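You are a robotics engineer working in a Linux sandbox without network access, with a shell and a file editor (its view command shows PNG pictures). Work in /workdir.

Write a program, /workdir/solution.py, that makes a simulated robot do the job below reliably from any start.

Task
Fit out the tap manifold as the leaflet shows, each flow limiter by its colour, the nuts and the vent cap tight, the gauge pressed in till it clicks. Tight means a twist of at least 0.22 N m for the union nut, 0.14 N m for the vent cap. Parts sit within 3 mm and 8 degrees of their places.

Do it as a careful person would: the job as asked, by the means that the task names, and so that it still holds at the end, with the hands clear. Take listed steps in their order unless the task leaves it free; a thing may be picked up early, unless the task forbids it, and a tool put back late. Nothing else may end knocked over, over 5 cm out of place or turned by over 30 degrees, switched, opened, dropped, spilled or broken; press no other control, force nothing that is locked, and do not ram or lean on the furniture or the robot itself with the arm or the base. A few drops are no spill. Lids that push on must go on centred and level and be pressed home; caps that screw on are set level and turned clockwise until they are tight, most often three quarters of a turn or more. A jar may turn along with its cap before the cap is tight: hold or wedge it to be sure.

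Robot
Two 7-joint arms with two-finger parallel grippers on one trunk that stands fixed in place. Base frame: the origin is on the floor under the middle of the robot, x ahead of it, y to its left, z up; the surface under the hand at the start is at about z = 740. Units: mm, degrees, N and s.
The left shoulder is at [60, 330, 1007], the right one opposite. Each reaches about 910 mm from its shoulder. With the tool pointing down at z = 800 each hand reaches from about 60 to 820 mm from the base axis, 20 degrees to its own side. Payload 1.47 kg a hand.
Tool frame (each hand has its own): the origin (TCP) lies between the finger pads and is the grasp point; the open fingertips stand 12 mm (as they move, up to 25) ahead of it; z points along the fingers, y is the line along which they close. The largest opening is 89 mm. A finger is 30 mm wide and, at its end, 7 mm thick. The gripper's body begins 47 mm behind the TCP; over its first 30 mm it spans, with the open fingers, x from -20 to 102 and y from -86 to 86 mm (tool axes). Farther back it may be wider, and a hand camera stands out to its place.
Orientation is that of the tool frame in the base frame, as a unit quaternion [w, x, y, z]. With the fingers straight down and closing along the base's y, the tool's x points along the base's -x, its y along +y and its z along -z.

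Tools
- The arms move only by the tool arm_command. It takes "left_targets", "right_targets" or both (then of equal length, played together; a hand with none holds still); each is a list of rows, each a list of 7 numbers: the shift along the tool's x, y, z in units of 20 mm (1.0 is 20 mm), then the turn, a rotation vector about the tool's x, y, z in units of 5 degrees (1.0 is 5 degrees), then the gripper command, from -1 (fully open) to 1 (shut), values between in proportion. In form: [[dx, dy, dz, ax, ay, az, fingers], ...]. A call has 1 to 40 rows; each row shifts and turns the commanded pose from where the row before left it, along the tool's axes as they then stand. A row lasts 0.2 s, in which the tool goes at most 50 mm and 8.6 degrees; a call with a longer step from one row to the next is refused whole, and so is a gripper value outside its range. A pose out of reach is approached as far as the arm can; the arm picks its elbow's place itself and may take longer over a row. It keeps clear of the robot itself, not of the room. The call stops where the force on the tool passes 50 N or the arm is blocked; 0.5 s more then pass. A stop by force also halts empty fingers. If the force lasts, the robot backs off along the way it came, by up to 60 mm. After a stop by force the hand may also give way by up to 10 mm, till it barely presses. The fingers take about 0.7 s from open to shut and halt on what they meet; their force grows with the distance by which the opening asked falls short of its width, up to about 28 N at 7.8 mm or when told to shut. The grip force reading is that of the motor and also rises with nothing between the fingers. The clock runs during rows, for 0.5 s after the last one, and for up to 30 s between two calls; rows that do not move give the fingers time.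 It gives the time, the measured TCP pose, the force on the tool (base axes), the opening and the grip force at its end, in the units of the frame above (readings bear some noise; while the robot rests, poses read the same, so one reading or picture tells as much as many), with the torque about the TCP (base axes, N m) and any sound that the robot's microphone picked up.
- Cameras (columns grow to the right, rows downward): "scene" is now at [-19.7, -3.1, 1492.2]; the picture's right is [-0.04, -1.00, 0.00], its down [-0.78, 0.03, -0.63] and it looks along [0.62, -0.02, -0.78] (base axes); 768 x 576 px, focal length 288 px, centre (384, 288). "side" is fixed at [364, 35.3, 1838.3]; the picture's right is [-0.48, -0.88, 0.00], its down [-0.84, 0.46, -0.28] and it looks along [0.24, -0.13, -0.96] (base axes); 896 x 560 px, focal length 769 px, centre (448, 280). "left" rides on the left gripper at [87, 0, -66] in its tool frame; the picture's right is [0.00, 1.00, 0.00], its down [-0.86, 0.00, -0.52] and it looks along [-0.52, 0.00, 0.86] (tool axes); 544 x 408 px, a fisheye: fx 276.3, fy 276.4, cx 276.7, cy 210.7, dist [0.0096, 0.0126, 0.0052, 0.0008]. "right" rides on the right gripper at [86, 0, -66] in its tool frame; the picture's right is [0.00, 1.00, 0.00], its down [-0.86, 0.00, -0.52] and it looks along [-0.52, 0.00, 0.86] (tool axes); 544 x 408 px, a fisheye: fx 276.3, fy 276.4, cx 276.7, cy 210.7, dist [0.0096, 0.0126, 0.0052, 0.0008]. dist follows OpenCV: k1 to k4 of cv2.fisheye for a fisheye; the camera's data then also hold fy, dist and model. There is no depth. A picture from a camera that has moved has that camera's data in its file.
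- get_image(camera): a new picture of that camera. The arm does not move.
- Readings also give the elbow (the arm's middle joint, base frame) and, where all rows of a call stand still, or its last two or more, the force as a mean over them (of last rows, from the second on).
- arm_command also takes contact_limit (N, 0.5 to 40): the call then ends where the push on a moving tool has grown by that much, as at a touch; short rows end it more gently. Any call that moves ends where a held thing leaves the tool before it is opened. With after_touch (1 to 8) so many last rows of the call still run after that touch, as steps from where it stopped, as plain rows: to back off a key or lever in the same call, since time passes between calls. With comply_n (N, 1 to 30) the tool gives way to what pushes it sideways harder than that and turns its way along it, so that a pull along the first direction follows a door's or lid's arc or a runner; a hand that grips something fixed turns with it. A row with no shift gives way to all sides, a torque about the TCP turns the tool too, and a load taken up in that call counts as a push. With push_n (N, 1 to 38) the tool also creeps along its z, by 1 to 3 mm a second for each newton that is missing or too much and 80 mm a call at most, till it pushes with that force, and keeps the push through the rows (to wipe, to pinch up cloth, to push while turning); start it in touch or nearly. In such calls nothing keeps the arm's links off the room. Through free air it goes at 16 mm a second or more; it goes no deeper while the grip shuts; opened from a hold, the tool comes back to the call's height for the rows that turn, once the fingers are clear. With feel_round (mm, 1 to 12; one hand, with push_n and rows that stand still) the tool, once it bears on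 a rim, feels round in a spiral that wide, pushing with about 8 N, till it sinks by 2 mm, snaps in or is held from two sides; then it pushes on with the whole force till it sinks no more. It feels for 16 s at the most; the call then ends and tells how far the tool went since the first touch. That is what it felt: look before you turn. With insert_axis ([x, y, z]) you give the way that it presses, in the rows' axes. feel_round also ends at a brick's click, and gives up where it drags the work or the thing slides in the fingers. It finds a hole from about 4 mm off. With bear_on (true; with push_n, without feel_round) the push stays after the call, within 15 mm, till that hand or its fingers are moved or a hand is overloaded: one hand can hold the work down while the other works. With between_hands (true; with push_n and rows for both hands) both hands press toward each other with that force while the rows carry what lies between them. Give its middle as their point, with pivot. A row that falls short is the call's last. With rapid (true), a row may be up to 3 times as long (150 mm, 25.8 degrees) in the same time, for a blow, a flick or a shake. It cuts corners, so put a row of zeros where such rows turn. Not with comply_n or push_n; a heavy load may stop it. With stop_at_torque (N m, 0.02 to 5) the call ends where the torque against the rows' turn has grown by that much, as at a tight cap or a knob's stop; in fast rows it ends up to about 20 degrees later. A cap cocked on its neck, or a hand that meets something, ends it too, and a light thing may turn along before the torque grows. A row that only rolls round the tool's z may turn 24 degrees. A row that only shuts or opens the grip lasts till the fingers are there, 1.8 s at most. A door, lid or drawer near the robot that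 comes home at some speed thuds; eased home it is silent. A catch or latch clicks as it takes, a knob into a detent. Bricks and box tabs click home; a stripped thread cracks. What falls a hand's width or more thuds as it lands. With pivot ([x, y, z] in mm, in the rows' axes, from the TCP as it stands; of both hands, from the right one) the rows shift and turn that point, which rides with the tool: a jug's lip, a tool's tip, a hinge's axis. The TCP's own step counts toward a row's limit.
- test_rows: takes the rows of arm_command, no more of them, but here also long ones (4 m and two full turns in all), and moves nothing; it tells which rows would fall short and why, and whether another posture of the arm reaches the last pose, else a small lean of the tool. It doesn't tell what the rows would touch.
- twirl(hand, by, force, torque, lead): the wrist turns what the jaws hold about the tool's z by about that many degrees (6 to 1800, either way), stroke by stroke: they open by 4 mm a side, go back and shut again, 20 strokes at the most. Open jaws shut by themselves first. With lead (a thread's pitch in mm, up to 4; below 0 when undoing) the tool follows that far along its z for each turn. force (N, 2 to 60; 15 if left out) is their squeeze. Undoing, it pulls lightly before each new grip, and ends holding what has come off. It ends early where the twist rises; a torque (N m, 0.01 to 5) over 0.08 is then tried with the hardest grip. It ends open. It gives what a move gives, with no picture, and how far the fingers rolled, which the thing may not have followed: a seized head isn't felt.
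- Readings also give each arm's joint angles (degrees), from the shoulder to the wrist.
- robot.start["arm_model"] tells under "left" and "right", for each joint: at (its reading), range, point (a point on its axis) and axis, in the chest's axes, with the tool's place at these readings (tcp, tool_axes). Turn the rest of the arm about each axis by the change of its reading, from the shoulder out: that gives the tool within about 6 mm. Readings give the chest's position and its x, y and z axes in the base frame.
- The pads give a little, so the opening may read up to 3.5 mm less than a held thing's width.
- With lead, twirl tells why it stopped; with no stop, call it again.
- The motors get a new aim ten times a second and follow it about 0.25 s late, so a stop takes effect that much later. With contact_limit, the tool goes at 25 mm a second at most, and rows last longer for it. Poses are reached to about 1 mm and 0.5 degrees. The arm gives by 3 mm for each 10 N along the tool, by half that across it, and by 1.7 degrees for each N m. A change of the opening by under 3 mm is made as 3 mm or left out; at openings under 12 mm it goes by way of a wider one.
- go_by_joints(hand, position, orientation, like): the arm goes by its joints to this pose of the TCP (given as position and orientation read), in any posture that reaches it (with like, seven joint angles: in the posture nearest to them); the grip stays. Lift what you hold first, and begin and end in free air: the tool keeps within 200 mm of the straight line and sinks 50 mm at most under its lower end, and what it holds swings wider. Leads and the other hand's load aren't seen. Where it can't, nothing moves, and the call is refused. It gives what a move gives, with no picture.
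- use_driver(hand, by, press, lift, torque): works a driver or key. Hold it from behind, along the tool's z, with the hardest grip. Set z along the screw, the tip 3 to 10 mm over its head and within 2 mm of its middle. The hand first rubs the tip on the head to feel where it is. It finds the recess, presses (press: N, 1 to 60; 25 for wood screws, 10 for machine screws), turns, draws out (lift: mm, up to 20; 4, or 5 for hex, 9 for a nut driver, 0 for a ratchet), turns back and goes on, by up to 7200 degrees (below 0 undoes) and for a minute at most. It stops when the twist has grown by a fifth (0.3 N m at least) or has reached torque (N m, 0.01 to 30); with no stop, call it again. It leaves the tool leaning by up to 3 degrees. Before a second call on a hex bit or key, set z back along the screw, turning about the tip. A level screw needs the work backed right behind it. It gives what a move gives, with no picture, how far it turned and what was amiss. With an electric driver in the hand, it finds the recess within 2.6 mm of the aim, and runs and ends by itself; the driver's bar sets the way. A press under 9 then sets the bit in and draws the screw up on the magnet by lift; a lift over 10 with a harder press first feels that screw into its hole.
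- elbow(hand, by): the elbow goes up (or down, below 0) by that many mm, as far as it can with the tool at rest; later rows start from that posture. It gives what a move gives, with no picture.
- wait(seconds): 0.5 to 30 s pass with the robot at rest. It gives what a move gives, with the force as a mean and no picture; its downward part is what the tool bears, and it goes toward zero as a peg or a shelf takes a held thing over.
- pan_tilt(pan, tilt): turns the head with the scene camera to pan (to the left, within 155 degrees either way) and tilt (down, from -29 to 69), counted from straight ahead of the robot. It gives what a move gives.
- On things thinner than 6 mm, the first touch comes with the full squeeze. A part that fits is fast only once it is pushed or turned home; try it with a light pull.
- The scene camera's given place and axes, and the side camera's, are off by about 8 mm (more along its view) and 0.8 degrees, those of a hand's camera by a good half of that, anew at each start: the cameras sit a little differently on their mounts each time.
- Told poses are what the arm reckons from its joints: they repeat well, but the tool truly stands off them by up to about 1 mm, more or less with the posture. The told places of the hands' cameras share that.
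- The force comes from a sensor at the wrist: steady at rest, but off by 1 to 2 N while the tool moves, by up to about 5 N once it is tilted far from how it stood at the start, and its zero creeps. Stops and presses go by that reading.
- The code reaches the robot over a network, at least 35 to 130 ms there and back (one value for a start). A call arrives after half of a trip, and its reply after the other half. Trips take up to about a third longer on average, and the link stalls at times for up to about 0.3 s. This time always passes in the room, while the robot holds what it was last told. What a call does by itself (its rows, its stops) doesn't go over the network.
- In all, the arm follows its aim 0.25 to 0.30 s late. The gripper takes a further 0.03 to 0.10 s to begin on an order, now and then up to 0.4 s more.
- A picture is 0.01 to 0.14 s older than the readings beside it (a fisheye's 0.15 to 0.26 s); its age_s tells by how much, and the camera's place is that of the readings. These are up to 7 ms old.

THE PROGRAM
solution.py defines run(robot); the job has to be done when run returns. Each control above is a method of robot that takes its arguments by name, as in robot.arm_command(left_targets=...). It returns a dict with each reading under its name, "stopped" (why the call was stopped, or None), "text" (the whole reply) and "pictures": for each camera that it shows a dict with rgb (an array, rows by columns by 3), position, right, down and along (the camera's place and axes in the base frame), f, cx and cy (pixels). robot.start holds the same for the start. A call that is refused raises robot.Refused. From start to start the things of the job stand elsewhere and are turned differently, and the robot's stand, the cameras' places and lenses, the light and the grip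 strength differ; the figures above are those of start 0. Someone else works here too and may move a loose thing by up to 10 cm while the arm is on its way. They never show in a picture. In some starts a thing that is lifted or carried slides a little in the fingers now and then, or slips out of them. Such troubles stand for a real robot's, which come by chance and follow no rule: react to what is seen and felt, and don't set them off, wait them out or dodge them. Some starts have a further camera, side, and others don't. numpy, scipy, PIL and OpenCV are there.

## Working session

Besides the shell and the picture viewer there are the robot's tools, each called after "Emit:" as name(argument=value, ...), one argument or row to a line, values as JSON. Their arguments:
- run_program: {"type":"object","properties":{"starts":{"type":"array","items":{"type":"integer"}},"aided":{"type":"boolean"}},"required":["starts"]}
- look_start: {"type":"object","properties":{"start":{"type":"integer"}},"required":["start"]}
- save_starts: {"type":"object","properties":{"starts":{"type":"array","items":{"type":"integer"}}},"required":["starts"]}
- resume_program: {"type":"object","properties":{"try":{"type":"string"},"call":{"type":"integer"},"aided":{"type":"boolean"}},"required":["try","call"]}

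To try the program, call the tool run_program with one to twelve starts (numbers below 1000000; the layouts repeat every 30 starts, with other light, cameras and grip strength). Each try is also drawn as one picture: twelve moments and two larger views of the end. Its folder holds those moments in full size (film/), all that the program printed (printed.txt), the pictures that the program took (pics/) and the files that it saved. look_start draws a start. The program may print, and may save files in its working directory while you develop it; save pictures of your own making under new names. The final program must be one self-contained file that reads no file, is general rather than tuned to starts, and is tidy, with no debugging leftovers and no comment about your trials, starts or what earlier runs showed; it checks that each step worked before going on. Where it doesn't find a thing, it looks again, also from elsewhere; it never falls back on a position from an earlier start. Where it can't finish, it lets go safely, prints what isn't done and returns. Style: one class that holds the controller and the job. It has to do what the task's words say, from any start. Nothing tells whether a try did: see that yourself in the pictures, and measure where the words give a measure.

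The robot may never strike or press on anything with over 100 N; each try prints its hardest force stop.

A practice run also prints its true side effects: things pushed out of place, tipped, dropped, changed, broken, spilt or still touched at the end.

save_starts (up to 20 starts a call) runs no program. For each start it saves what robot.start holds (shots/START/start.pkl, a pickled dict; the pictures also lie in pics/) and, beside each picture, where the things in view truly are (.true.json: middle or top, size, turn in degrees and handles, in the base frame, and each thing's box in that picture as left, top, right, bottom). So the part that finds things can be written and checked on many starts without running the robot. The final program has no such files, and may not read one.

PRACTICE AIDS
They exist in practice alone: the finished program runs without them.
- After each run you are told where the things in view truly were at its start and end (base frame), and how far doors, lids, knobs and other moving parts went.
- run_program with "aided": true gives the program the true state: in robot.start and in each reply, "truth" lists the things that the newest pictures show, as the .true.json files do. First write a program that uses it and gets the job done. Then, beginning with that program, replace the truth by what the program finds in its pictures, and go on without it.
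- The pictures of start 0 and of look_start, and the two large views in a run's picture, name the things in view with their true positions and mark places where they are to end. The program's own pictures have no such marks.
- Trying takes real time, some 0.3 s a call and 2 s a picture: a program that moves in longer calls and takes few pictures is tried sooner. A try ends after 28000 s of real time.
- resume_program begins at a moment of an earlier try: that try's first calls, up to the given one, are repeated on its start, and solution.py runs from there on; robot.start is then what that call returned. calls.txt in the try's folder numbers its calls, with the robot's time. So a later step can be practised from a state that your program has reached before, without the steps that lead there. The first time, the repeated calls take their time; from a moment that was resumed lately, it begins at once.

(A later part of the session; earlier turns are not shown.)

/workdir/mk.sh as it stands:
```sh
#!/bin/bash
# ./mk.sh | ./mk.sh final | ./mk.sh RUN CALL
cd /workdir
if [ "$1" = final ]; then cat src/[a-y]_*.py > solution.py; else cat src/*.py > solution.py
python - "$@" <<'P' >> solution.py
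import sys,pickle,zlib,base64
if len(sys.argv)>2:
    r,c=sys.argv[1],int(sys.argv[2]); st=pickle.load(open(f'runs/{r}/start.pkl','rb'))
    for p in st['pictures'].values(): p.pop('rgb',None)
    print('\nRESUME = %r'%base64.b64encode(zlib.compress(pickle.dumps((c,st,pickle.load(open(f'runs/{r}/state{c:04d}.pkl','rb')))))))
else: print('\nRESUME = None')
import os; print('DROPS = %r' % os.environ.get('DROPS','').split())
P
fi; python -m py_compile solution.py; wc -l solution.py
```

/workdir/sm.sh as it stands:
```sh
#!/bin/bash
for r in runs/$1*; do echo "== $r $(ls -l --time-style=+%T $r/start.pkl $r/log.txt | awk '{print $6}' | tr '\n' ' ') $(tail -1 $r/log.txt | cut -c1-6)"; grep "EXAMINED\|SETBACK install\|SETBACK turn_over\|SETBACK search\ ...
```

```bash
cd /workdir; ./sm.sh 027 | cut -c1-170 | uniq -f1 | head -150
```

```text
== runs/027_start60 18:47:15 18:01:11  #827  
The manifold is fitted out.
== runs/027_start61 18:38:11 18:00:54  #757 s
#348   SETBACK install the tail slipped in the fingers
#357   sits tail 4 {cost=0.00 hand=right tilt=15 yaw=40.50 goal_yaw=21.01} -> False
Setback: the tail does not sit at its place
Not done: tail at tap 3, nut at tap 1, nut at tap 2, nut at tap 3, nut at tap 4, gauge at the gauge port, cap at the vent
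== runs/027_start62 18:48:08 18:00:58  #926  
#365   SETBACK install the tail slipped in the fingers
#459   EXAMINED tail v105-108 True [538.1 184.2 760. ] az 0 el 90
Setback: the tail slipped in the fingers
The manifold is fitted out.
== runs/027_start63 18:14:35 18:02:39  #108 f
== runs/027_start64 18:04:18 18:01:52  #108 f
== runs/027_start65 18:14:31 18:02:36  #108 f
== runs/027_start66 18:47:11 18:01:09  #836  
The manifold is fitted out.
== runs/027_start67 18:51:19 18:01:43  #1166 
#122   SETBACK install the strainer was not gripped well
#216   EXAMINED strainer v60-62 True [806.9  10.9 750. ] az 0 el 90
#400   SETBACK install the tail slipped in the fingers
#494   EXAMINED tail v121-124 True [606.  188.6 760. ] az 0 el 90
#952   SETBACK install the cap slipped in the fingers
#1046   EXAMINED cap v187-190 True [ 596.5 -123.1  749. ] az 0 el 90
Setback: the cap slipped in the fingers
The manifold is fitted out.
== runs/027_start68 18:04:15 18:01:47  #108 f
== runs/027_start69 18:50:21 18:01:50  #1033 
#154   SETBACK install the strainer did not go in
#177   EXAMINED strainer v42-45 True [440.7  -0.1 750. ] az 0 el 90
#184   sits strainer 2 {cost=0.00 hand=right tilt=15 yaw=43.10 goal_yaw=30.82} -> False
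#248   SETBACK install the strainer did not go in
#272   EXAMINED strainer v59-62 True [440.6  -0.9 750. ] az 0 el 90
#279   sits strainer 3 {cost=0.00 hand=right tilt=15 yaw=40.92 goal_yaw=26.16} -> False
#297   SETBACK install the strainer did not go in
#316   EXAMINED strainer v68-71 True [441.4 120.  750. ] az 0 el 90
#323   sits strainer 3 {cost=0.44 hand=right tilt=15 yaw=52.85 goal_yaw=38.16} -> False
#344   SETBACK install the strainer did not go in
#367   EXAMINED strainer v77-80 True [379.7 -30.3 750. ] az 0 el 90
#375   sits strainer 3 {cost=1.55 hand=right tilt=25 yaw=49.72 goal_yaw=2.16} -> False
Setback: the strainer does not sit at its place
The manifold is fitted out.
```

```bash
cd /workdir; sed -n '/^#336 /,/^#360 /p' runs/027_start61/log.txt | cut -c1-220; grep find_strays runs/027_start61/log.txt | cut -c1-300; echo; sed -n '/^#139 /,/^#157 /p' runs/027_start69/log.txt | cut -c1-220; grep "calibrate\|ENTERED\|circles" runs/027_start69/log.txt | cut -c1-150 | head -30
```

```text
#436   find_strays L24 tail -> ({kind=tail foot=[459.2 354.6 740. ] axis=[0. 0. 1.] score=0.56} {kind=tail foot=[460.  356.5 740. ] axis=[0. 0. 1.] score=0.55} {kind=tail foot=[824.6 340.  740. ] axis=[0. 0. 1.] score=0.26})
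#535   find_strays L24 tail -> ({kind=tail foot=[817.9 331.  780. ] axis=[-0. -0. -1.] score=0.36} {kind=tail foot=[801.4 333.3 780. ] axis=[-0. -0. -1.] score=0.33} {kind=tail foot=[824.5 331.1 740. ] axis=[0. 0. 1.] score=0.28})
#609   find_strays L24 tail -> ({kind=tail foot=[818.1 332.5 780. ] axis=[-0. -0. -1.] score=0.37} {kind=tail foot=[814.8 337.3 780. ] axis=[-0. -0. -1.] score=0.35} {kind=tail foot=[824.7 334.5 740. ] axis=[0. 0. 1.] score=0.28})
#683   find_strays L24 tail -> ({kind=tail foot=[824.7 340.4 740. ] axis=[0. 0. 1.] score=0.24})
#757   find_strays L24 tail -> ({kind=tail foot=[817.8 331.4 780. ] axis=[-0. -0. -1.] score=0.37} {kind=tail foot=[825.  331.3 740. ] axis=[0. 0. 1.] score=0.27})

#92 calibrate right [ 0.34  1.98  9.18  0.39 -0.13  0.49  0.02] [[ 686.2  176.3  806.5] [ 686.6 -153.7  804. ]]
#108 calibrate left [ 1.44  2.49  9.87 -0.06  0.31  0.25  0.43] [[ 686.7  175.2  806.5] [ 686.9 -154.8  804. ]]
#127     circles v37 [686.5 -87.7 815. ] -> 0.98 [-0.7 -0.8  0. ]
#131   ENTERED right strainer [-0.6  0.1  0. ] calls 4
#150     circles v41 [686.3  44.3 815. ] -> 0.98 [-0.7 -0.5  0. ]
#200     circles v50 [686.7  43.2 815. ] -> 0.98 [0.2 0.1 0. ]
#204   ENTERED left strainer [-1.7  0.   0. ] calls 4
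#222     circles v54 [686.7 109.2 815. ] -> 0.97 [0.  0.2 0. ]
#225   ENTERED left strainer [0.4 0.2 0. ] calls 3
#244     circles v58 [686.4 -21.7 815. ] -> 0.98 [-0.8 -0.8  0. ]
#293     circles v67 [686.4 -21.7 815. ] -> 0.98 [-1.  -0.6  0. ]
#338     circles v76 [686.4 -21.7 815. ] -> 0.97 [0.3 0.2 0. ]
#391     circles v85 [686.8 -22.8 815. ] -> 0.98 [ 0.  -0.1  0. ]
#395   ENTERED left strainer [-1.6 -0.4  0. ] calls 4
#416     circles v89 [686.8 -22.8 815. ] -> 0.70 [-0.1  0.3  0. ]
#419   ENTERED left blue [ 0.2 -0.3  0. ] calls 3
#436     circles v93 [686.7 109.2 815. ] -> 0.71 [-0.3 -0.1  0. ]
#440   ENTERED left green [-0.3 -0.2  0. ] calls 4
#458     circles v97 [686.7  43.2 815. ] -> 0.63 [0.1 0.3 0. ]
#461   ENTERED left orange [-0.6 -0.1  0. ] calls 3
#479     circles v101 [686.5 -87.7 815. ] -> 0.77 [-0.8 -0.7  0. ]
#483   ENTERED right green [-0.9  0.4  0. ] calls 4
#503     circles v105 [686.7  43.2 827. ] -> 0.51 [-0.5  0.7  0. ]
#508   ENTERED left tail [0.7 0.  0. ] calls 5
#528     circles v109 [686.8 -22.8 827. ] -> 0.52 [-0.   0.1  0. ]
#533   ENTERED left tail [0.5 0.3 0. ] calls 5
#551     circles v113 [686.7 109.2 827. ] -> 0.51 [-0.7 -0.   0. ]
#556   ENTERED left tail [ 0.5 -0.2  0. ] calls 5
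#574     circles v117 [686.5 -87.7 827. ] -> 0.51 [-0.8 -0.2  0. ]
#579   ENTERED right tail [-0.1  0.2  0. ] calls 5
```

```bash
cd /workdir/src; wc -l *.py; cat mk.sh; cat a_head.py b_geometry.py c_pictures.py
```

```text
   98 a_head.py
   92 b_geometry.py
  119 c_pictures.py
  249 d_finding.py
  144 e_arms.py
  185 f_planning.py
   90 g_survey.py
  143 h_handling.py
  162 i_righting.py
   89 j_fastening.py
  134 k_job.py
  143 z_dev.py
 1648 total
"""Fits out the tap manifold: strainers, flow limiters, hose tails, union nuts, gauge, vent cap."""
import itertools
from types import SimpleNamespace

import cv2
import numpy as np
from scipy import ndimage
from scipy.optimize import least_squares
from scipy.spatial.transform import Rotation

UP = np.array([0.0, 0.0, 1.0])
SIDES = {'left': 1, 'right': -1}
TABLE, TRUNK = 740.0, 200.0
FULL_OPENING = 89.0
STILL = ((0, 0, 0), (0, 0, 0))
AREA = ((250, 960), (-560, 580))
COLOURS = {'green': 2, 'orange': 1, 'blue': 1}

# Hues as (direction, spread, full strength) of the log chroma (red, blue over green) less the table's.
HUES = {
    'steel': (27, 24, 0.17), 'brass': (-55, 30, 0.3), 'red': (3, 20, 0.7),
    'green': (-143, 35, 0.38), 'orange': (-40, 22, 0.62), 'blue': (108, 28, 0.45),
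}

# body: cylinders as (bottom, top, radius); marks: circles on the top as (radius, brightening outward);
# under: such circles on the foot; grasp: height of the finger's lowest corner over the foot, and how far
# the axis lies ahead of it; lies: elevations of the axis when toppled; settles: the lean it rights by itself.
KINDS = {
    'strainer': SimpleNamespace(count=4, hue='steel', body=[(0, 20, 8)], marks=[(5.2, 1), (8, -1)], under=[],
                                width=16, grasp=(7.5, 5), lies=(0,), settles=24),
    'tail': SimpleNamespace(count=4, hue='steel', body=[(0, 12, 12), (12, 40, 5.8)], marks=[(3.3, 1)], under=[],
                            width=12, grasp=(19, 6), lies=(-14,), settles=24),
    'nut': SimpleNamespace(count=4, hue='brass', body=[(0, 25, 16.5)], marks=[(6.5, 1), (16, -1)], under=[(12.7, 1)],
                           width=33, grasp=(6, 9), lies=(0,), settles=24),
    'gauge': SimpleNamespace(count=1, hue='white', body=[(0, 15, 5), (15, 26, 8.5), (26, 42, 22)], marks=[(20, -1)],
                             under=[], width=44, grasp=(27, 8), lies=(0, 33), settles=0),
    'cap': SimpleNamespace(count=1, hue='red', body=[(0, 18, 13)], marks=[(13, -1)], under=[(8.3, 1)],
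                           width=26.5, grasp=(5, 8), lies=(0,), settles=24),
    **{colour: SimpleNamespace(count=count, hue=colour, body=[(0, 16, 8)], marks=[(3.6, -1), (5.2, 1)],
                               under=[(3.6, -1), (5.2, 1)], width=16, grasp=(6, 4), lies=(0,), settles=24)
       for colour, count in COLOURS.items()},
}
TOPPLED_HUES = {'strainer': 'white', 'tail': 'white', 'gauge': 'grey and brass'}

# Each kind at its socket, as heights over the socket's top: where its foot first has to find its way,
# how far it is then led in, and where it comes to rest. guide: the circles to aim at, and their height.
FITS = {
    'strainer': SimpleNamespace(entry=0, led=-5, rest=-24, guide=([(8.85, 1)], 0)),
    'tail': SimpleNamespace(entry=12, led=5, rest=3, guide=([(3.6, -1), (5.2, 1)], 12)),
    'nut': SimpleNamespace(entry=43, led=12, rest=-6.5, guide=([(3.3, 1)], 43)),
    'gauge': SimpleNamespace(entry=0, led=-4, rest=-14.5, guide=([(6.0, 1)], 0)),
    'cap': SimpleNamespace(entry=4, led=4, rest=-6, guide=None),
    **{colour: SimpleNamespace(entry=0, led=-3, rest=-4, guide=([(8.85, 1)], 0)) for colour in COLOURS},
}
TIGHT = {'nut': 0.22, 'cap': 0.14}
TURNING_TILTS = (-22, -13, -4, 10, 25, 40, 64)
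LOOKING_ATTITUDES = [*itertools.product(range(-160, 161, 20), (0, 15)), *itertools.product((-20, 0, 20), (30, 45, 60))]
TWIST_MARGIN = 0.13
SPARE_MOVES = 30
PUSH, WORK_SPOT = 55.0, (490, 0, 0)
THREAD_PITCH, THREAD_TURNS = 2.0, 3

# The manifold's sockets from the gauge's end on, with their heights over the table.
SOCKET_NAMES = ('the gauge port', 'tap 1', 'tap 2', 'tap 3', 'tap 4', 'the vent')
SOCKET_PITCH = 66.0
SOCKET_HEIGHTS = (66.5, 75, 75, 75, 75, 64)
PORT_BORE, GAUGE_BORE, PLATE_HEIGHT = 8.85, 6.0, 4.0
LEAFLET_WIDTH, LEAFLET_LENGTH, LEAFLET_LEAN = 420.0, 303.0, 30.0
# Step 3 on the leaflet, from its foot's middle: the key's swatches and the limiters drawn over the four taps.
LEAFLET_KEY = {'blue': (135, 265), 'orange': (162, 265), 'green': (189, 265)}
LEAFLET_TAPS = ((105.5, 243), (123.5, 240.5), (142, 238), (160.5, 235.5))


class Setback(Exception):
    """A step did not work out."""


class Job:
    """The controller of both arms, the hand cameras' vision, and the job itself."""

    def __init__(self, robot):
        self.robot = robot
        self.reading = robot.start
        self.aim = {hand: self.pose(hand) for hand in SIDES}
        self.opening = dict.fromkeys(SIDES, FULL_OPENING)
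        self.mounts = {hand: np.zeros(7) for hand in SIDES}
        self.lens_places = {hand: [] for hand in SIDES}
        self.parked = set()
        self.sounds = ''
        self.surveys = 0
        self.sockets = self.leaflet = self.colours = self.held = self.placed = None
        self.own_sockets = {}
        self.fitted = [[] for _ in SOCKET_HEIGHTS]
        self.parts = []
        self.scenery = np.empty((0, 3))
        self.first_views, self.first_places, self.phantoms = [], [], []
        self.unrest, self.random = 0, np.random.default_rng(0)

    # ---------------------------------------------------------------- geometry

    @staticmethod
    def heading(yaw):
        return np.array([np.cos(np.radians(yaw)), np.sin(np.radians(yaw)), 0.0])

    @classmethod
    def direction(cls, azimuth, elevation):
        return cls.heading(azimuth) * np.cos(np.radians(elevation)) + UP * np.sin(np.radians(elevation))

    @staticmethod
    def azimuth(vector):
        return np.degrees(np.arctan2(vector[1], vector[0]))

    @staticmethod
    def about_vertical(angle):
        return Rotation.from_euler('z', angle, degrees=True).as_matrix()

    @classmethod
    def attitude(cls, yaw, tilt):
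        """Tool axes with the fingers leaning out along yaw by tilt, and the camera on the far side."""
        c, s = np.cos(np.radians(tilt)), np.sin(np.radians(tilt))
        return cls.about_vertical(yaw) @ np.array([[c, 0, s], [0, -1, 0], [s, 0, -c]])

    @staticmethod
    def frame(axis):
        """Axes whose z is this axis, with a level y."""
        side = np.cross(UP, axis) + [0, 1e-9, 0]
        side /= np.linalg.norm(side)
        return np.stack([np.cross(side, axis), side, axis], 1)

    @staticmethod
    def height(kind):
        return KINDS[kind].body[-1][1]

    @staticmethod
    def widest(kind):
        return max(KINDS[kind].body, key=lambda cylinder: cylinder[2])

    @staticmethod
    def foot_height(kind, axis):
        """How high a part's foot is over its lowest point when its axis points that way."""
        return max(radius * np.hypot(*axis[:2]) - end * axis[2] for *ends, radius in KINDS[kind].body for end in ends)

    def resting(self, kind, place, axis):
        """The foot of a part that rests on the table, or on the manifold's plate, with its middle over the place."""
        floor = TABLE + PLATE_HEIGHT * self.on_manifold(place, 42)
        return np.append((place - axis * self.height(kind) / 2)[:2], floor + self.foot_height(kind, axis))

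    @classmethod
    def middle(cls, part):
        return part.foot + part.axis * cls.height(part.kind) / 2

    @staticmethod
    def fingertip(opening):
        """How far the fingertips stand ahead of the TCP: they swing on 55 mm links."""
        return np.sqrt(55 ** 2 - (opening / 2 - 9) ** 2) - 30

    @classmethod
    def gripper_boxes(cls, opening):
        """Fingers, palm, camera, wrist and its motor as boxes (low corner, high corner) in the tool frame."""
        tip, half = cls.fingertip(opening), opening / 2
        finger = [(half, half + 7.5, 12, 0), (half, half + 14, 45, 12),
                  (half - 8, half + 30, 58, 45), (half - 8, half + 50, 100, 58)]
        boxes = [[(-15, min(side * inner, side * outer), tip - back), (15, max(side * inner, side * outer), tip - front)]
                 for inner, outer, back, front in finger for side in (1, -1)]
        boxes += [[(-24, -55, -155), (30, 55, -47)], [(30, -22, -100), (112, 22, -60)],
                  [(-44, -44, -260), (44, 44, -150)], [(-112, -60, -290), (0, 60, -212)]]
        return np.array(boxes, float)

    @staticmethod
    def circle(radius, count=16):
        angles = np.linspace(0, 2 * np.pi, count, endpoint=False)
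        return radius * np.stack([np.cos(angles), np.sin(angles), np.zeros(count)], -1)

    @staticmethod
    def grid(centre, half, step):
        """A level square of points round the centre; rows run along x, columns along y."""
        offsets = np.arange(-round(half / step), round(half / step) + 1) * step
        x, y = np.meshgrid(offsets, offsets, indexing='ij')
        return np.asarray(centre, float) + np.stack([x, y, 0 * x], -1)

    @staticmethod
    def area_grid(height, step):
        x, y = np.meshgrid(np.arange(*AREA[0], step), np.arange(*AREA[1], step), indexing='ij')
        return np.stack([x, y, np.full(x.shape, height)], -1).astype(float)

    @staticmethod
    def apart(a, b):
        """The level distance between points."""
        return np.linalg.norm((np.asarray(a) - np.asarray(b))[..., :2], axis=-1)

    # ---------------------------------------------------------------- pictures

    def make_view(self, hand, picture):
        """A picture with its brightness and its colour relative to the table's, less what the hand hides."""
        axes = np.stack([picture['right'], picture['down'], picture['along']], 1)
        view = SimpleNamespace(hand=hand, lens=picture, told=(np.array(picture['position'], float), axes), hues={})
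        self.place_camera(view, self.mounts[hand])
        logs = np.log(cv2.GaussianBlur(picture['rgb'].astype(np.float32), (0, 0), 0.7) + 6)
        hidden = np.zeros(logs.shape[:2], np.uint8)
        position, attitude = self.pose(hand)
        fill = np.array(list(itertools.product(np.linspace(0, 1, 5), repeat=3)))
        for low, high in self.gripper_boxes(self.reading[hand + '_opening'])[:-3]:
            points = position + (low + fill * (high - low)) @ attitude.T
            points = points[(points - view.position) @ view.axes[:, 2] > 10]
            cv2.fillConvexPoly(hidden, cv2.convexHull(self.project(view, points).astype(np.int32)), 1)
        rows, columns = np.indices(hidden.shape)
        in_lens = np.hypot(columns - picture['cx'], rows - picture['cy']) < 1.05 * picture['f']
        view.clear = (in_lens & (cv2.dilate(hidden, np.ones((9, 9), np.uint8)) == 0)).astype(np.float32)
        colour = np.dstack([logs[..., 0] - logs[..., 1], logs[..., 2] - logs[..., 1], logs.mean(-1)])
        pixels = colour[::4, ::4][view.clear[::4, ::4] > 0]
        greenish = (pixels[:, 0] + pixels[:, 1] < -0.15) & (abs(pixels[:, 0] - pixels[:, 1]) < 0.45)
        colour -= np.median(pixels[greenish] if greenish.any() else pixels, 0)
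        view.light = np.ascontiguousarray(colour[..., 2])
        view.strength = np.hypot(colour[..., 0], colour[..., 1])
        view.direction = np.degrees(np.arctan2(colour[..., 1], colour[..., 0]))
        return view

    @staticmethod
    def place_camera(view, mount):
        """Corrects the told place of the camera by the shift, turn and zoom of its mount."""
        position, axes = view.told
        view.position = position + axes @ mount[:3]
        view.axes = axes @ cv2.Rodrigues(np.radians(mount[3:6]))[0]
        view.zoom = 1 + mount[6] / 100

    @staticmethod
    def project(view, points):
        x, y, z = np.moveaxis((np.asarray(points, float) - view.position) @ view.axes, -1, 0)
        off = np.maximum(np.hypot(x, y), 1e-9)
        angle = np.arctan2(off, z)
        scale = view.zoom * angle * np.polyval([*view.lens['dist'][::-1], 1], angle ** 2) / off
        return np.stack([view.lens['cx'] + view.lens['f'] * x * scale,
                         view.lens['cy'] + view.lens['fy'] * y * scale], -1)

    @staticmethod
    def unproject(view, pixel, height):
        """The point at this height that the pixel shows."""
        x = (pixel[0] - view.lens['cx']) / view.lens['f'] / view.zoom
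        y = (pixel[1] - view.lens['cy']) / view.lens['fy'] / view.zoom
        angle = bent = max(np.hypot(x, y), 1e-9)
        for _ in range(6):
            angle = bent / np.polyval([*view.lens['dist'][::-1], 1], angle ** 2)
        ray = view.axes @ [x * np.sin(angle) / bent, y * np.sin(angle) / bent, np.cos(angle)]
        return view.position + ray * (height - view.position[2]) / min(ray[2], -1e-3)

    def sample(self, view, points, *layers):
        """Each layer's values at a two-dimensional array of points."""
        pixels = self.project(view, points).astype(np.float32)
        return [cv2.remap(layer, pixels, None, cv2.INTER_LINEAR) for layer in layers]

    @staticmethod
    def hue(view, name):
        """How far each pixel is of this hue, from 0 to 1; 'any' is all that differs from the table."""
        if name not in view.hues:
            if name == 'any':
                layer = np.maximum((view.strength - 0.07) / 0.08, (view.light - 0.3) / 0.2)
            elif name == 'grey and brass':
                layer = np.maximum(np.minimum(Job.hue(view, 'steel'), (0.65 - view.strength) / 0.15), Job.hue(view, 'brass'))
            elif name == 'white':
                layer = np.minimum(Job.hue(view, 'steel'), view.light / 0.2 + 0.25)
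            else:
                direction, spread, full = HUES[name]
                off = abs((view.direction - direction + 180) % 360 - 180) / spread
                layer = np.clip((view.strength / full - 0.3) / 0.7, 0, 1) * np.clip(2.5 - 2 * off, 0, 1)
            view.hues[name] = np.clip(layer, 0, 1).astype(np.float32)
        return view.hues[name]

    def match_outline(self, view, layer, body, foot, axes=np.eye(3), slack=6.0):
        """Fits the outline of a turned body to a layer; gives the score and the foot, or None if out of view."""
        middle = foot + axes[:, 2] * body[-1][1] / 2
        scale = view.lens['f'] / np.linalg.norm(middle - view.position)
        hulls = [self.project(view, foot + np.vstack([self.circle(radius) + z * UP for z in ends]) @ axes.T)
                 for *ends, radius in body]
        band, reach = int(np.ceil(4 * scale)), int(np.ceil(slack * scale))
        low = np.floor(np.vstack(hulls).min(0)).astype(int) - band - 1
        high = np.ceil(np.vstack(hulls).max(0)).astype(int) + band + 2
        if min(low - reach) < 0 or (high + reach > layer.shape[::-1]).any():
            return None
        inside = np.zeros((high - low)[::-1], np.uint8)
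        for hull in hulls:
            cv2.fillConvexPoly(inside, cv2.convexHull(((hull - low) * 16).astype(np.int32)), 1, shift=4)
        if view.clear[low[1]:high[1], low[0]:high[0]][inside > 0].mean() < 0.9:
            return None
        outside = cv2.dilate(inside, cv2.getStructuringElement(cv2.MORPH_ELLIPSE, (2 * band + 1,) * 2)) - inside
        weights = (inside / inside.sum() - outside / outside.sum()).astype(np.float32)
        window = np.s_[low[1] - reach:high[1] + reach, low[0] - reach:high[0] + reach]
        _, score, _, best = cv2.minMaxLoc(cv2.matchTemplate(layer[window] * view.clear[window], weights, cv2.TM_CCORR))
        found = self.unproject(view, self.project(view, middle) + best - reach, middle[2])
        return score, foot + found - middle

    def match_circles(self, view, centre, marks, slack=3.0, layer=None, axes=np.eye(3)):
        """Fits concentric edges, square to the axes' z, near the centre; gives the score (1 at best) and their centre."""
        step = 0.25
        size = max(radius for radius, _ in marks) + 2
        points = centre + self.grid((0, 0, 0), size + slack, step) @ axes.T
        patch, = self.sample(view, points, view.light if layer is None else layer)
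        slopes = [ndimage.gaussian_filter(patch, 0.4 / step, order=order) / step for order in ((1, 0), (0, 1))]
        steepness = np.hypot(np.hypot(*slopes), 0.12)
        offsets = self.grid((0, 0, 0), size, step)
        distance = np.maximum(self.apart(offsets, (0, 0, 0)), step)
        rings = [(np.exp(-((distance - radius) / 0.6) ** 2), sign) for radius, sign in marks]
        weights = sum(sign * ring / ring.sum() for ring, sign in rings) / len(marks)
        scores = sum(cv2.matchTemplate(slope / steepness, (weights * offsets[..., axis] / distance).astype(np.float32),
                                       cv2.TM_CCORR) for axis, slope in enumerate(slopes))
        peak = np.maximum(scores - scores.max() + 0.1 * abs(scores.max()) + 1e-6, 0)
        labels, _ = ndimage.label(peak)
        middle = np.array(ndimage.center_of_mass(peak, labels, labels.flat[scores.argmax()]))
        return float(scores.max()), centre + axes[:, :2] @ (middle - (len(scores) - 1) / 2) * step
cat: mk.sh: No such file or directory
```

```bash
cd /workdir/src; cat d_finding.py
```

```text
    # ---------------------------------------------------------------- finding things

    def mosaic(self, views, height, step, layer_of, steepest=45):
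        """The mean over the views of a layer on a level plane of the work area."""
        points = self.area_grid(height, step)
        total, weight = 0, 1e-3
        for view in views:
            values, clear = self.sample(view, points, layer_of(view), view.clear)
            slant = self.apart(points, view.position) / (view.position[2] - height) / np.tan(np.radians(steepest))
            share = clear * np.clip(1.5 - slant, 0.01, 1)
            total, weight = total + share * values, weight + share
        return points, (total / weight).astype(np.float32)

    @staticmethod
    def blob_filter(image, radius):
        """The mean over a disc less the mean over the band round it."""
        size = int(radius * 1.5) + 2
        distance = np.hypot(*np.mgrid[-size:size + 1, -size:size + 1])
        disc, band = distance <= radius, (distance > radius) & (distance <= size)
        return cv2.filter2D(image, -1, (disc / disc.sum() - band / band.sum()).astype(np.float32))

    def find_manifold(self, views):
        """The six sockets: a row of four dark bores in brass, with a smaller bore at the gauge's end."""
        step = 2.0
        points, brass = self.mosaic(views, TABLE + SOCKET_HEIGHTS[1], step, lambda view: self.hue(view, 'brass'))
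        _, dark = self.mosaic(views, TABLE + SOCKET_HEIGHTS[1], step, lambda view: np.clip(-view.light - 0.4, 0, 1))
        bores = np.maximum(self.blob_filter(dark, PORT_BORE / step) * cv2.blur(brass, (15, 15)), 0)
        bores = np.sqrt(cv2.dilate(bores, np.ones((3, 3), np.uint8)))
        places = (np.arange(6) - 2.5) * SOCKET_PITCH
        best = (0, None, None)
        for yaw in range(0, 180, 2):
            shifts = np.round(np.outer(places[1:5], self.heading(yaw)[:2]) / step).astype(int)
            row = np.mean([np.roll(bores, -shift, (0, 1)) for shift in shifts], 0)
            if row.max() > best[0]:
                best = (row.max(), points.reshape(-1, 3)[row.argmax()], yaw)
        score, centre, yaw = best
        if score < 0.2:
            return None
        heights = np.outer(TABLE + np.array(SOCKET_HEIGHTS), UP)
        rows = [centre * [1, 1, 0] + np.outer(way * places + shift * SOCKET_PITCH, self.heading(yaw)) + heights
                for way in (1, -1) for shift in (-1, 0, 1)]
        return max(rows, key=lambda sockets: self.match_sockets(views, sockets))

    def match_sockets(self, views, sockets):
        """How well the views show the gauge's bore, the four ports' bores and the vent's brass at these places."""
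        total = 0
        for socket, bore in zip(sockets, (GAUGE_BORE, *[PORT_BORE] * 4, None)):
            scores = [self.match_circles(view, socket, [(bore, 1)], 8)[0] if bore else
                      self.sample(view, self.grid(socket, 10, 2), self.hue(view, 'brass'))[0].mean()
                      for view in self.nearest(views, socket, 3)]
            total += np.median(scores or [0])
        return total

    def nearest(self, views, point, count):
        """The views that show the point most nearly from above."""
        seen = [view for view in views if self.sample(view, self.grid(point, 12, 12), view.clear)[0].min() > 0.5]
        return sorted(seen, key=lambda view: self.apart(view.position, point))[:count]

    def on_leaflet(self, leaflet, across, up):
        """Points of the leaflet (x, y and yaw of its foot's middle), to the right of and up from that middle."""
        lean = np.radians(LEAFLET_LEAN)
        slope = self.heading(leaflet[2]) * np.sin(lean) + UP * np.cos(lean)
        return (np.array([leaflet[0], leaflet[1], TABLE + 4]) + np.multiply.outer(across, self.heading(leaflet[2] - 90))
                + np.multiply.outer(up, slope))

    def find_leaflet(self, views):
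        """The leaflet's foot: the near edge of the white sheet behind the manifold."""
        step, half = 3.0, LEAFLET_WIDTH / 2
        middle = self.sockets.mean(0)
        views = [view for view in views if view.position[0] > middle[0] - 20]
        points, white = self.mosaic(views, TABLE + 4, step, lambda view: self.hue(view, 'steel'))
        behind = (points[..., 0] > middle[0] + 40) & (abs(points[..., 1] - middle[1]) < half)
        offsets = self.grid((0, 0, 0), half + 45, step)
        best = (0, None)
        for yaw in np.arange(-30, 30.1, 1.5):
            depth, across = offsets @ self.heading(yaw), abs(offsets @ self.heading(yaw - 90))
            sheet = (depth > 0) & (depth < 12) & (across < half)
            before = (depth < 0) & (depth > -12) & (across < half)
            beside = (depth > 0) & (depth < 12) & (across > half) & (across < half + 25)
            weights = sheet / sheet.sum() - before / before.sum() - 0.2 * beside / beside.sum()
            scores = cv2.filter2D(white, -1, weights.astype(np.float32), borderType=cv2.BORDER_CONSTANT) * behind
            if scores.max() > best[0]:
                best = (scores.max(), np.append(points.reshape(-1, 3)[scores.argmax(), :2], yaw))
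        return best[1] if best[0] > 0.4 else None

    def manifold_axes(self):
        along = (self.sockets[5] - self.sockets[0]) * [1, 1, 0]
        along /= np.linalg.norm(along)
        return np.array([along, np.cross(UP, along)])

    def on_manifold(self, points, half_width):
        along, across = np.moveaxis((points - self.sockets.mean(0)) @ self.manifold_axes().T, -1, 0)
        return (abs(along) < max(212, 165 + half_width)) & (abs(across) < half_width)

    def under_leaflet(self, points, margin=0.0):
        offset = points - self.on_leaflet(self.leaflet, 0, 0)
        return ((offset @ self.heading(self.leaflet[2]) > -margin)
                & (abs(offset @ self.heading(self.leaflet[2] - 90)) < LEAFLET_WIDTH / 2 + margin))

    def match_part(self, view, kind, foot, slack=6.0):
        """Fits an upright part's outline; of the gauge, that of its white dial."""
        if kind == 'gauge':
            return self.match_outline(view, self.hue(view, 'white'), [(41, 42, 20)], foot, slack=slack)
        return self.match_outline(view, self.hue(view, KINDS[kind].hue), KINDS[kind].body, foot, slack=slack)

    def resting_axes(self, kind, step):
        """The ways in which a part's axis can point when it has come to rest."""
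        return [UP, -UP] + [self.direction(azimuth, elevation)
                            for elevation in KINDS[kind].lies for azimuth in range(0, 360, step)]

    def match_resting(self, view, kind, place, axis, slack):
        """Fits the outline of a part that rests near the place with this axis; gives the score and the foot."""
        foot, layer = self.resting(kind, place, axis), self.hue(view, TOPPLED_HUES.get(kind, KINDS[kind].hue))
        return self.match_outline(view, layer, KINDS[kind].body, foot, self.frame(axis), slack) or (0, foot)

    def match_ends(self, views, kind, foot, axis):
        """How much the circles on the part's ends speak for this pose. A lying nut's bores shine; others are dark."""
        spec, evidence = KINDS[kind], 0
        way = -1 if kind == 'nut' and abs(axis[2]) < 0.5 else 1
        ends = (foot, -axis, spec.under), (foot + axis * self.height(kind), axis, spec.marks)
        for view, (centre, outward, marks) in itertools.product(views, ends):
            sight = view.position - centre
            inner = [(radius, way * sign) for radius, sign in marks if radius < self.widest(kind)[2] - 1]
            if inner and sight @ outward > 0.45 * np.linalg.norm(sight):
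                evidence += self.match_circles(view, centre, inner, 2.5, axes=self.frame(axis))[0] - 0.3
        return evidence

    def agree(self, fits):
        """The joint score and place of the best three fits of one part in different views."""
        scores, feet = map(np.array, zip(*sorted(fits, key=lambda fit: -fit[0])[:3]))
        foot = np.average(feet, 0, np.maximum(scores, 0.01))
        return scores.mean() - 0.02 * self.apart(feet, foot).mean() - 0.05 * (3 - len(scores)), foot

    def find_parts(self, views, kinds):
        """All upright parts on the table: blobs of their hue whose outlines fit in several views."""
        step, found = 2.0, []
        for kind in kinds:
            _, top, radius = self.widest(kind)
            points, plane = self.mosaic(views, TABLE + top - 3, step, lambda view: self.hue(view, KINDS[kind].hue))
            blobs = self.blob_filter(plane, radius / step)
            peaks = (blobs > 0.15) & (blobs == ndimage.maximum_filter(blobs, 9))
            peaks &= ~self.on_manifold(points, 30) & ~self.under_leaflet(points)
            for point in points[peaks]:
                foot = np.append(point[:2], TABLE)
                fits = [self.match_part(view, kind, foot) for view in self.nearest(views, point, 4)]
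                if any(fits):
                    score, foot = self.agree(list(filter(None, fits)))
                    found.append(SimpleNamespace(kind=kind, foot=foot, axis=UP, score=score))
        parts = []
        for part in sorted(found, key=lambda part: -part.score):
            if part.score > 0.2 and all(self.apart(part.foot, other.foot) > 18 for other in parts):
                parts.append(part)
        return parts

    def novelty(self, views, part):
        """How much better the part fits these views than the first survey, unless a part stood there then."""
        middle = self.middle(part)
        earlier = self.first_views if all(self.apart(place, middle) > 30 for place in self.first_places) else []
        now, then = ([self.match_resting(view, part.kind, middle, part.axis, 5) for view in self.nearest(some, middle, 3)]
                     for some in (views, earlier))
        return (self.agree(now)[0] if now else 0) - (max(self.agree(then)[0], 0) if then else 0)

    def find_strays(self, views, kind):
        """Where a missing part may have come to rest, in any way up; the likeliest first."""
        step, radius, found = 2.0, self.widest(kind)[2], self.find_parts(views, [kind])
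        hue = TOPPLED_HUES.get(kind, KINDS[kind].hue)
        points, plane = self.mosaic(views, TABLE + radius + 4, step, lambda view: self.hue(view, hue))
        blobs = self.blob_filter(plane, radius / step)
        peaks = (blobs > 0.15) & (blobs == ndimage.maximum_filter(blobs, 9))
        for point in points[peaks & ~self.on_manifold(points, 20) & ~self.under_leaflet(points)]:
            near, guesses = self.nearest(views, point, 3), []
            for axis in self.resting_axes(kind, 30) if near else ():
                score, foot = self.agree([self.match_resting(view, kind, point, axis, 9) for view in near])
                guesses.append(SimpleNamespace(kind=kind, foot=foot, axis=axis, score=score))
            found += sorted(guesses, key=lambda part: -part.score)[:1]
        found = [part for part in found if part.score > 0.25
                 and all(self.apart(place, self.middle(part)) > 8 for place in self.phantoms)]
        for part in found:
            part.score = self.novelty(views, part)
        return sorted((part for part in found if part.score > 0.18), key=lambda part: -part.score)

    def find_scenery(self, views, parts):
        """Points that fill all else that stands on the table: what no view sees the table through."""
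        solid, filled = True, []
        for height in range(6, 90, 7):
            points, share = self.mosaic(views, TABLE + height, 4.0, lambda view: self.hue(view, 'any'))
            solid = solid & (share > 0.93)
            filled.append(solid)
        other = filled[1] & ~self.on_manifold(points, 52) & ~self.under_leaflet(points, 10)
        for part in parts:
            reach = np.hypot(self.widest(part.kind)[2], self.height(part.kind) / 2 * np.hypot(*part.axis[:2]))
            other &= self.apart(points, self.middle(part)) > reach + 6
        layers = [layer & other for layer in filled] + [np.zeros_like(other)]
        shells = [points[layer & ~ndimage.binary_erosion(layer & above)] * [1, 1, 0] + (TABLE + 6 + 7 * level) * UP
                  for level, (layer, above) in enumerate(zip(layers, layers[1:]))]
        return np.vstack(shells)

    def calibrate(self, hand, views):
        """Fits this hand's camera mount, and the manifold's place, to the port bores in its views."""
        views = [view for view in views if view.hand == hand]
        middle = self.sockets.mean(0) * [1, 1, 0]

        def sockets_of(guess):
            return middle + np.append(guess[7:9], 0) + (self.sockets - middle) @ self.about_vertical(guess[9]).T

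        def misses(guess):
            for view in views:
                self.place_camera(view, guess[:7])
            sockets = sockets_of(guess)
            pixels = [self.project(view, sockets[port]) - pixel for view, port, pixel in sightings]
            return np.concatenate([*pixels, guess[:7] / [8, 8, 8, 1.2, 1.2, 1.2, 1]])

        guess = np.append(self.mounts[hand], (0, 0, 0))
        for slack in (14, 4):
            sightings = []
            for view, port in itertools.product(views, range(1, 5)):
                bore = sockets_of(guess)[port]
                if self.nearest([view], bore, 1) and self.apart(view.position, bore) < 0.8 * (view.position - bore)[2]:
                    score, centre = self.match_circles(view, bore, [(PORT_BORE, 1)], slack)
                    if score > 0.5:
                        sightings.append((view, port, self.project(view, centre)))
            if len(sightings) < 6:
                raise Setback(f'the {hand} camera does not see the ports')
            guess = least_squares(misses, guess, loss='soft_l1', f_scale=0.7).x
            misses(guess)
        self.mounts[hand], self.own_sockets[hand] = guess[:7], sockets_of(guess)

    def leaflet_tints(self, view):
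        """How strongly the leaflet draws each colour over each tap; all zero where its key is not seen."""
        step = 0.5
        across, up = np.meshgrid(np.arange(70, 225, step), np.arange(205, 300, step), indexing='ij')
        patch, = self.sample(view, self.on_leaflet(self.leaflet, across, up), view.lens['rgb'])
        logs = np.log(patch.astype(np.float32) + 6)
        logs -= np.median(logs, (0, 1))
        chroma = logs - logs.mean(-1, keepdims=True)
        tints = {'blue': chroma[..., 2] - chroma[..., :2].max(-1), 'orange': chroma[..., 0] - chroma[..., 1:].max(-1),
                 'green': chroma[..., 1] - chroma[..., ::2].max(-1)}

        def around(colour, place, size, reach):
            layer = ndimage.gaussian_filter(tints[colour], size / step)
            cell = np.subtract(place, (across[0, 0], up[0, 0])) / step
            offsets = np.mgrid[-reach:reach + 0.1:step, -reach:reach + 0.1:step] / step
            return ndimage.map_coordinates(layer, offsets + cell[:, None, None], order=1)

        key = np.min([around(colour, place, 3, 25) for colour, place in LEAFLET_KEY.items()], 0)
        shift = np.array(np.unravel_index(key.argmax(), key.shape)) * step - 25
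        return (key.max() > 0.08) * np.array([[around(colour, shift + place, 1.2, 1).mean() for colour in COLOURS]
                                              for place in LEAFLET_TAPS])
```

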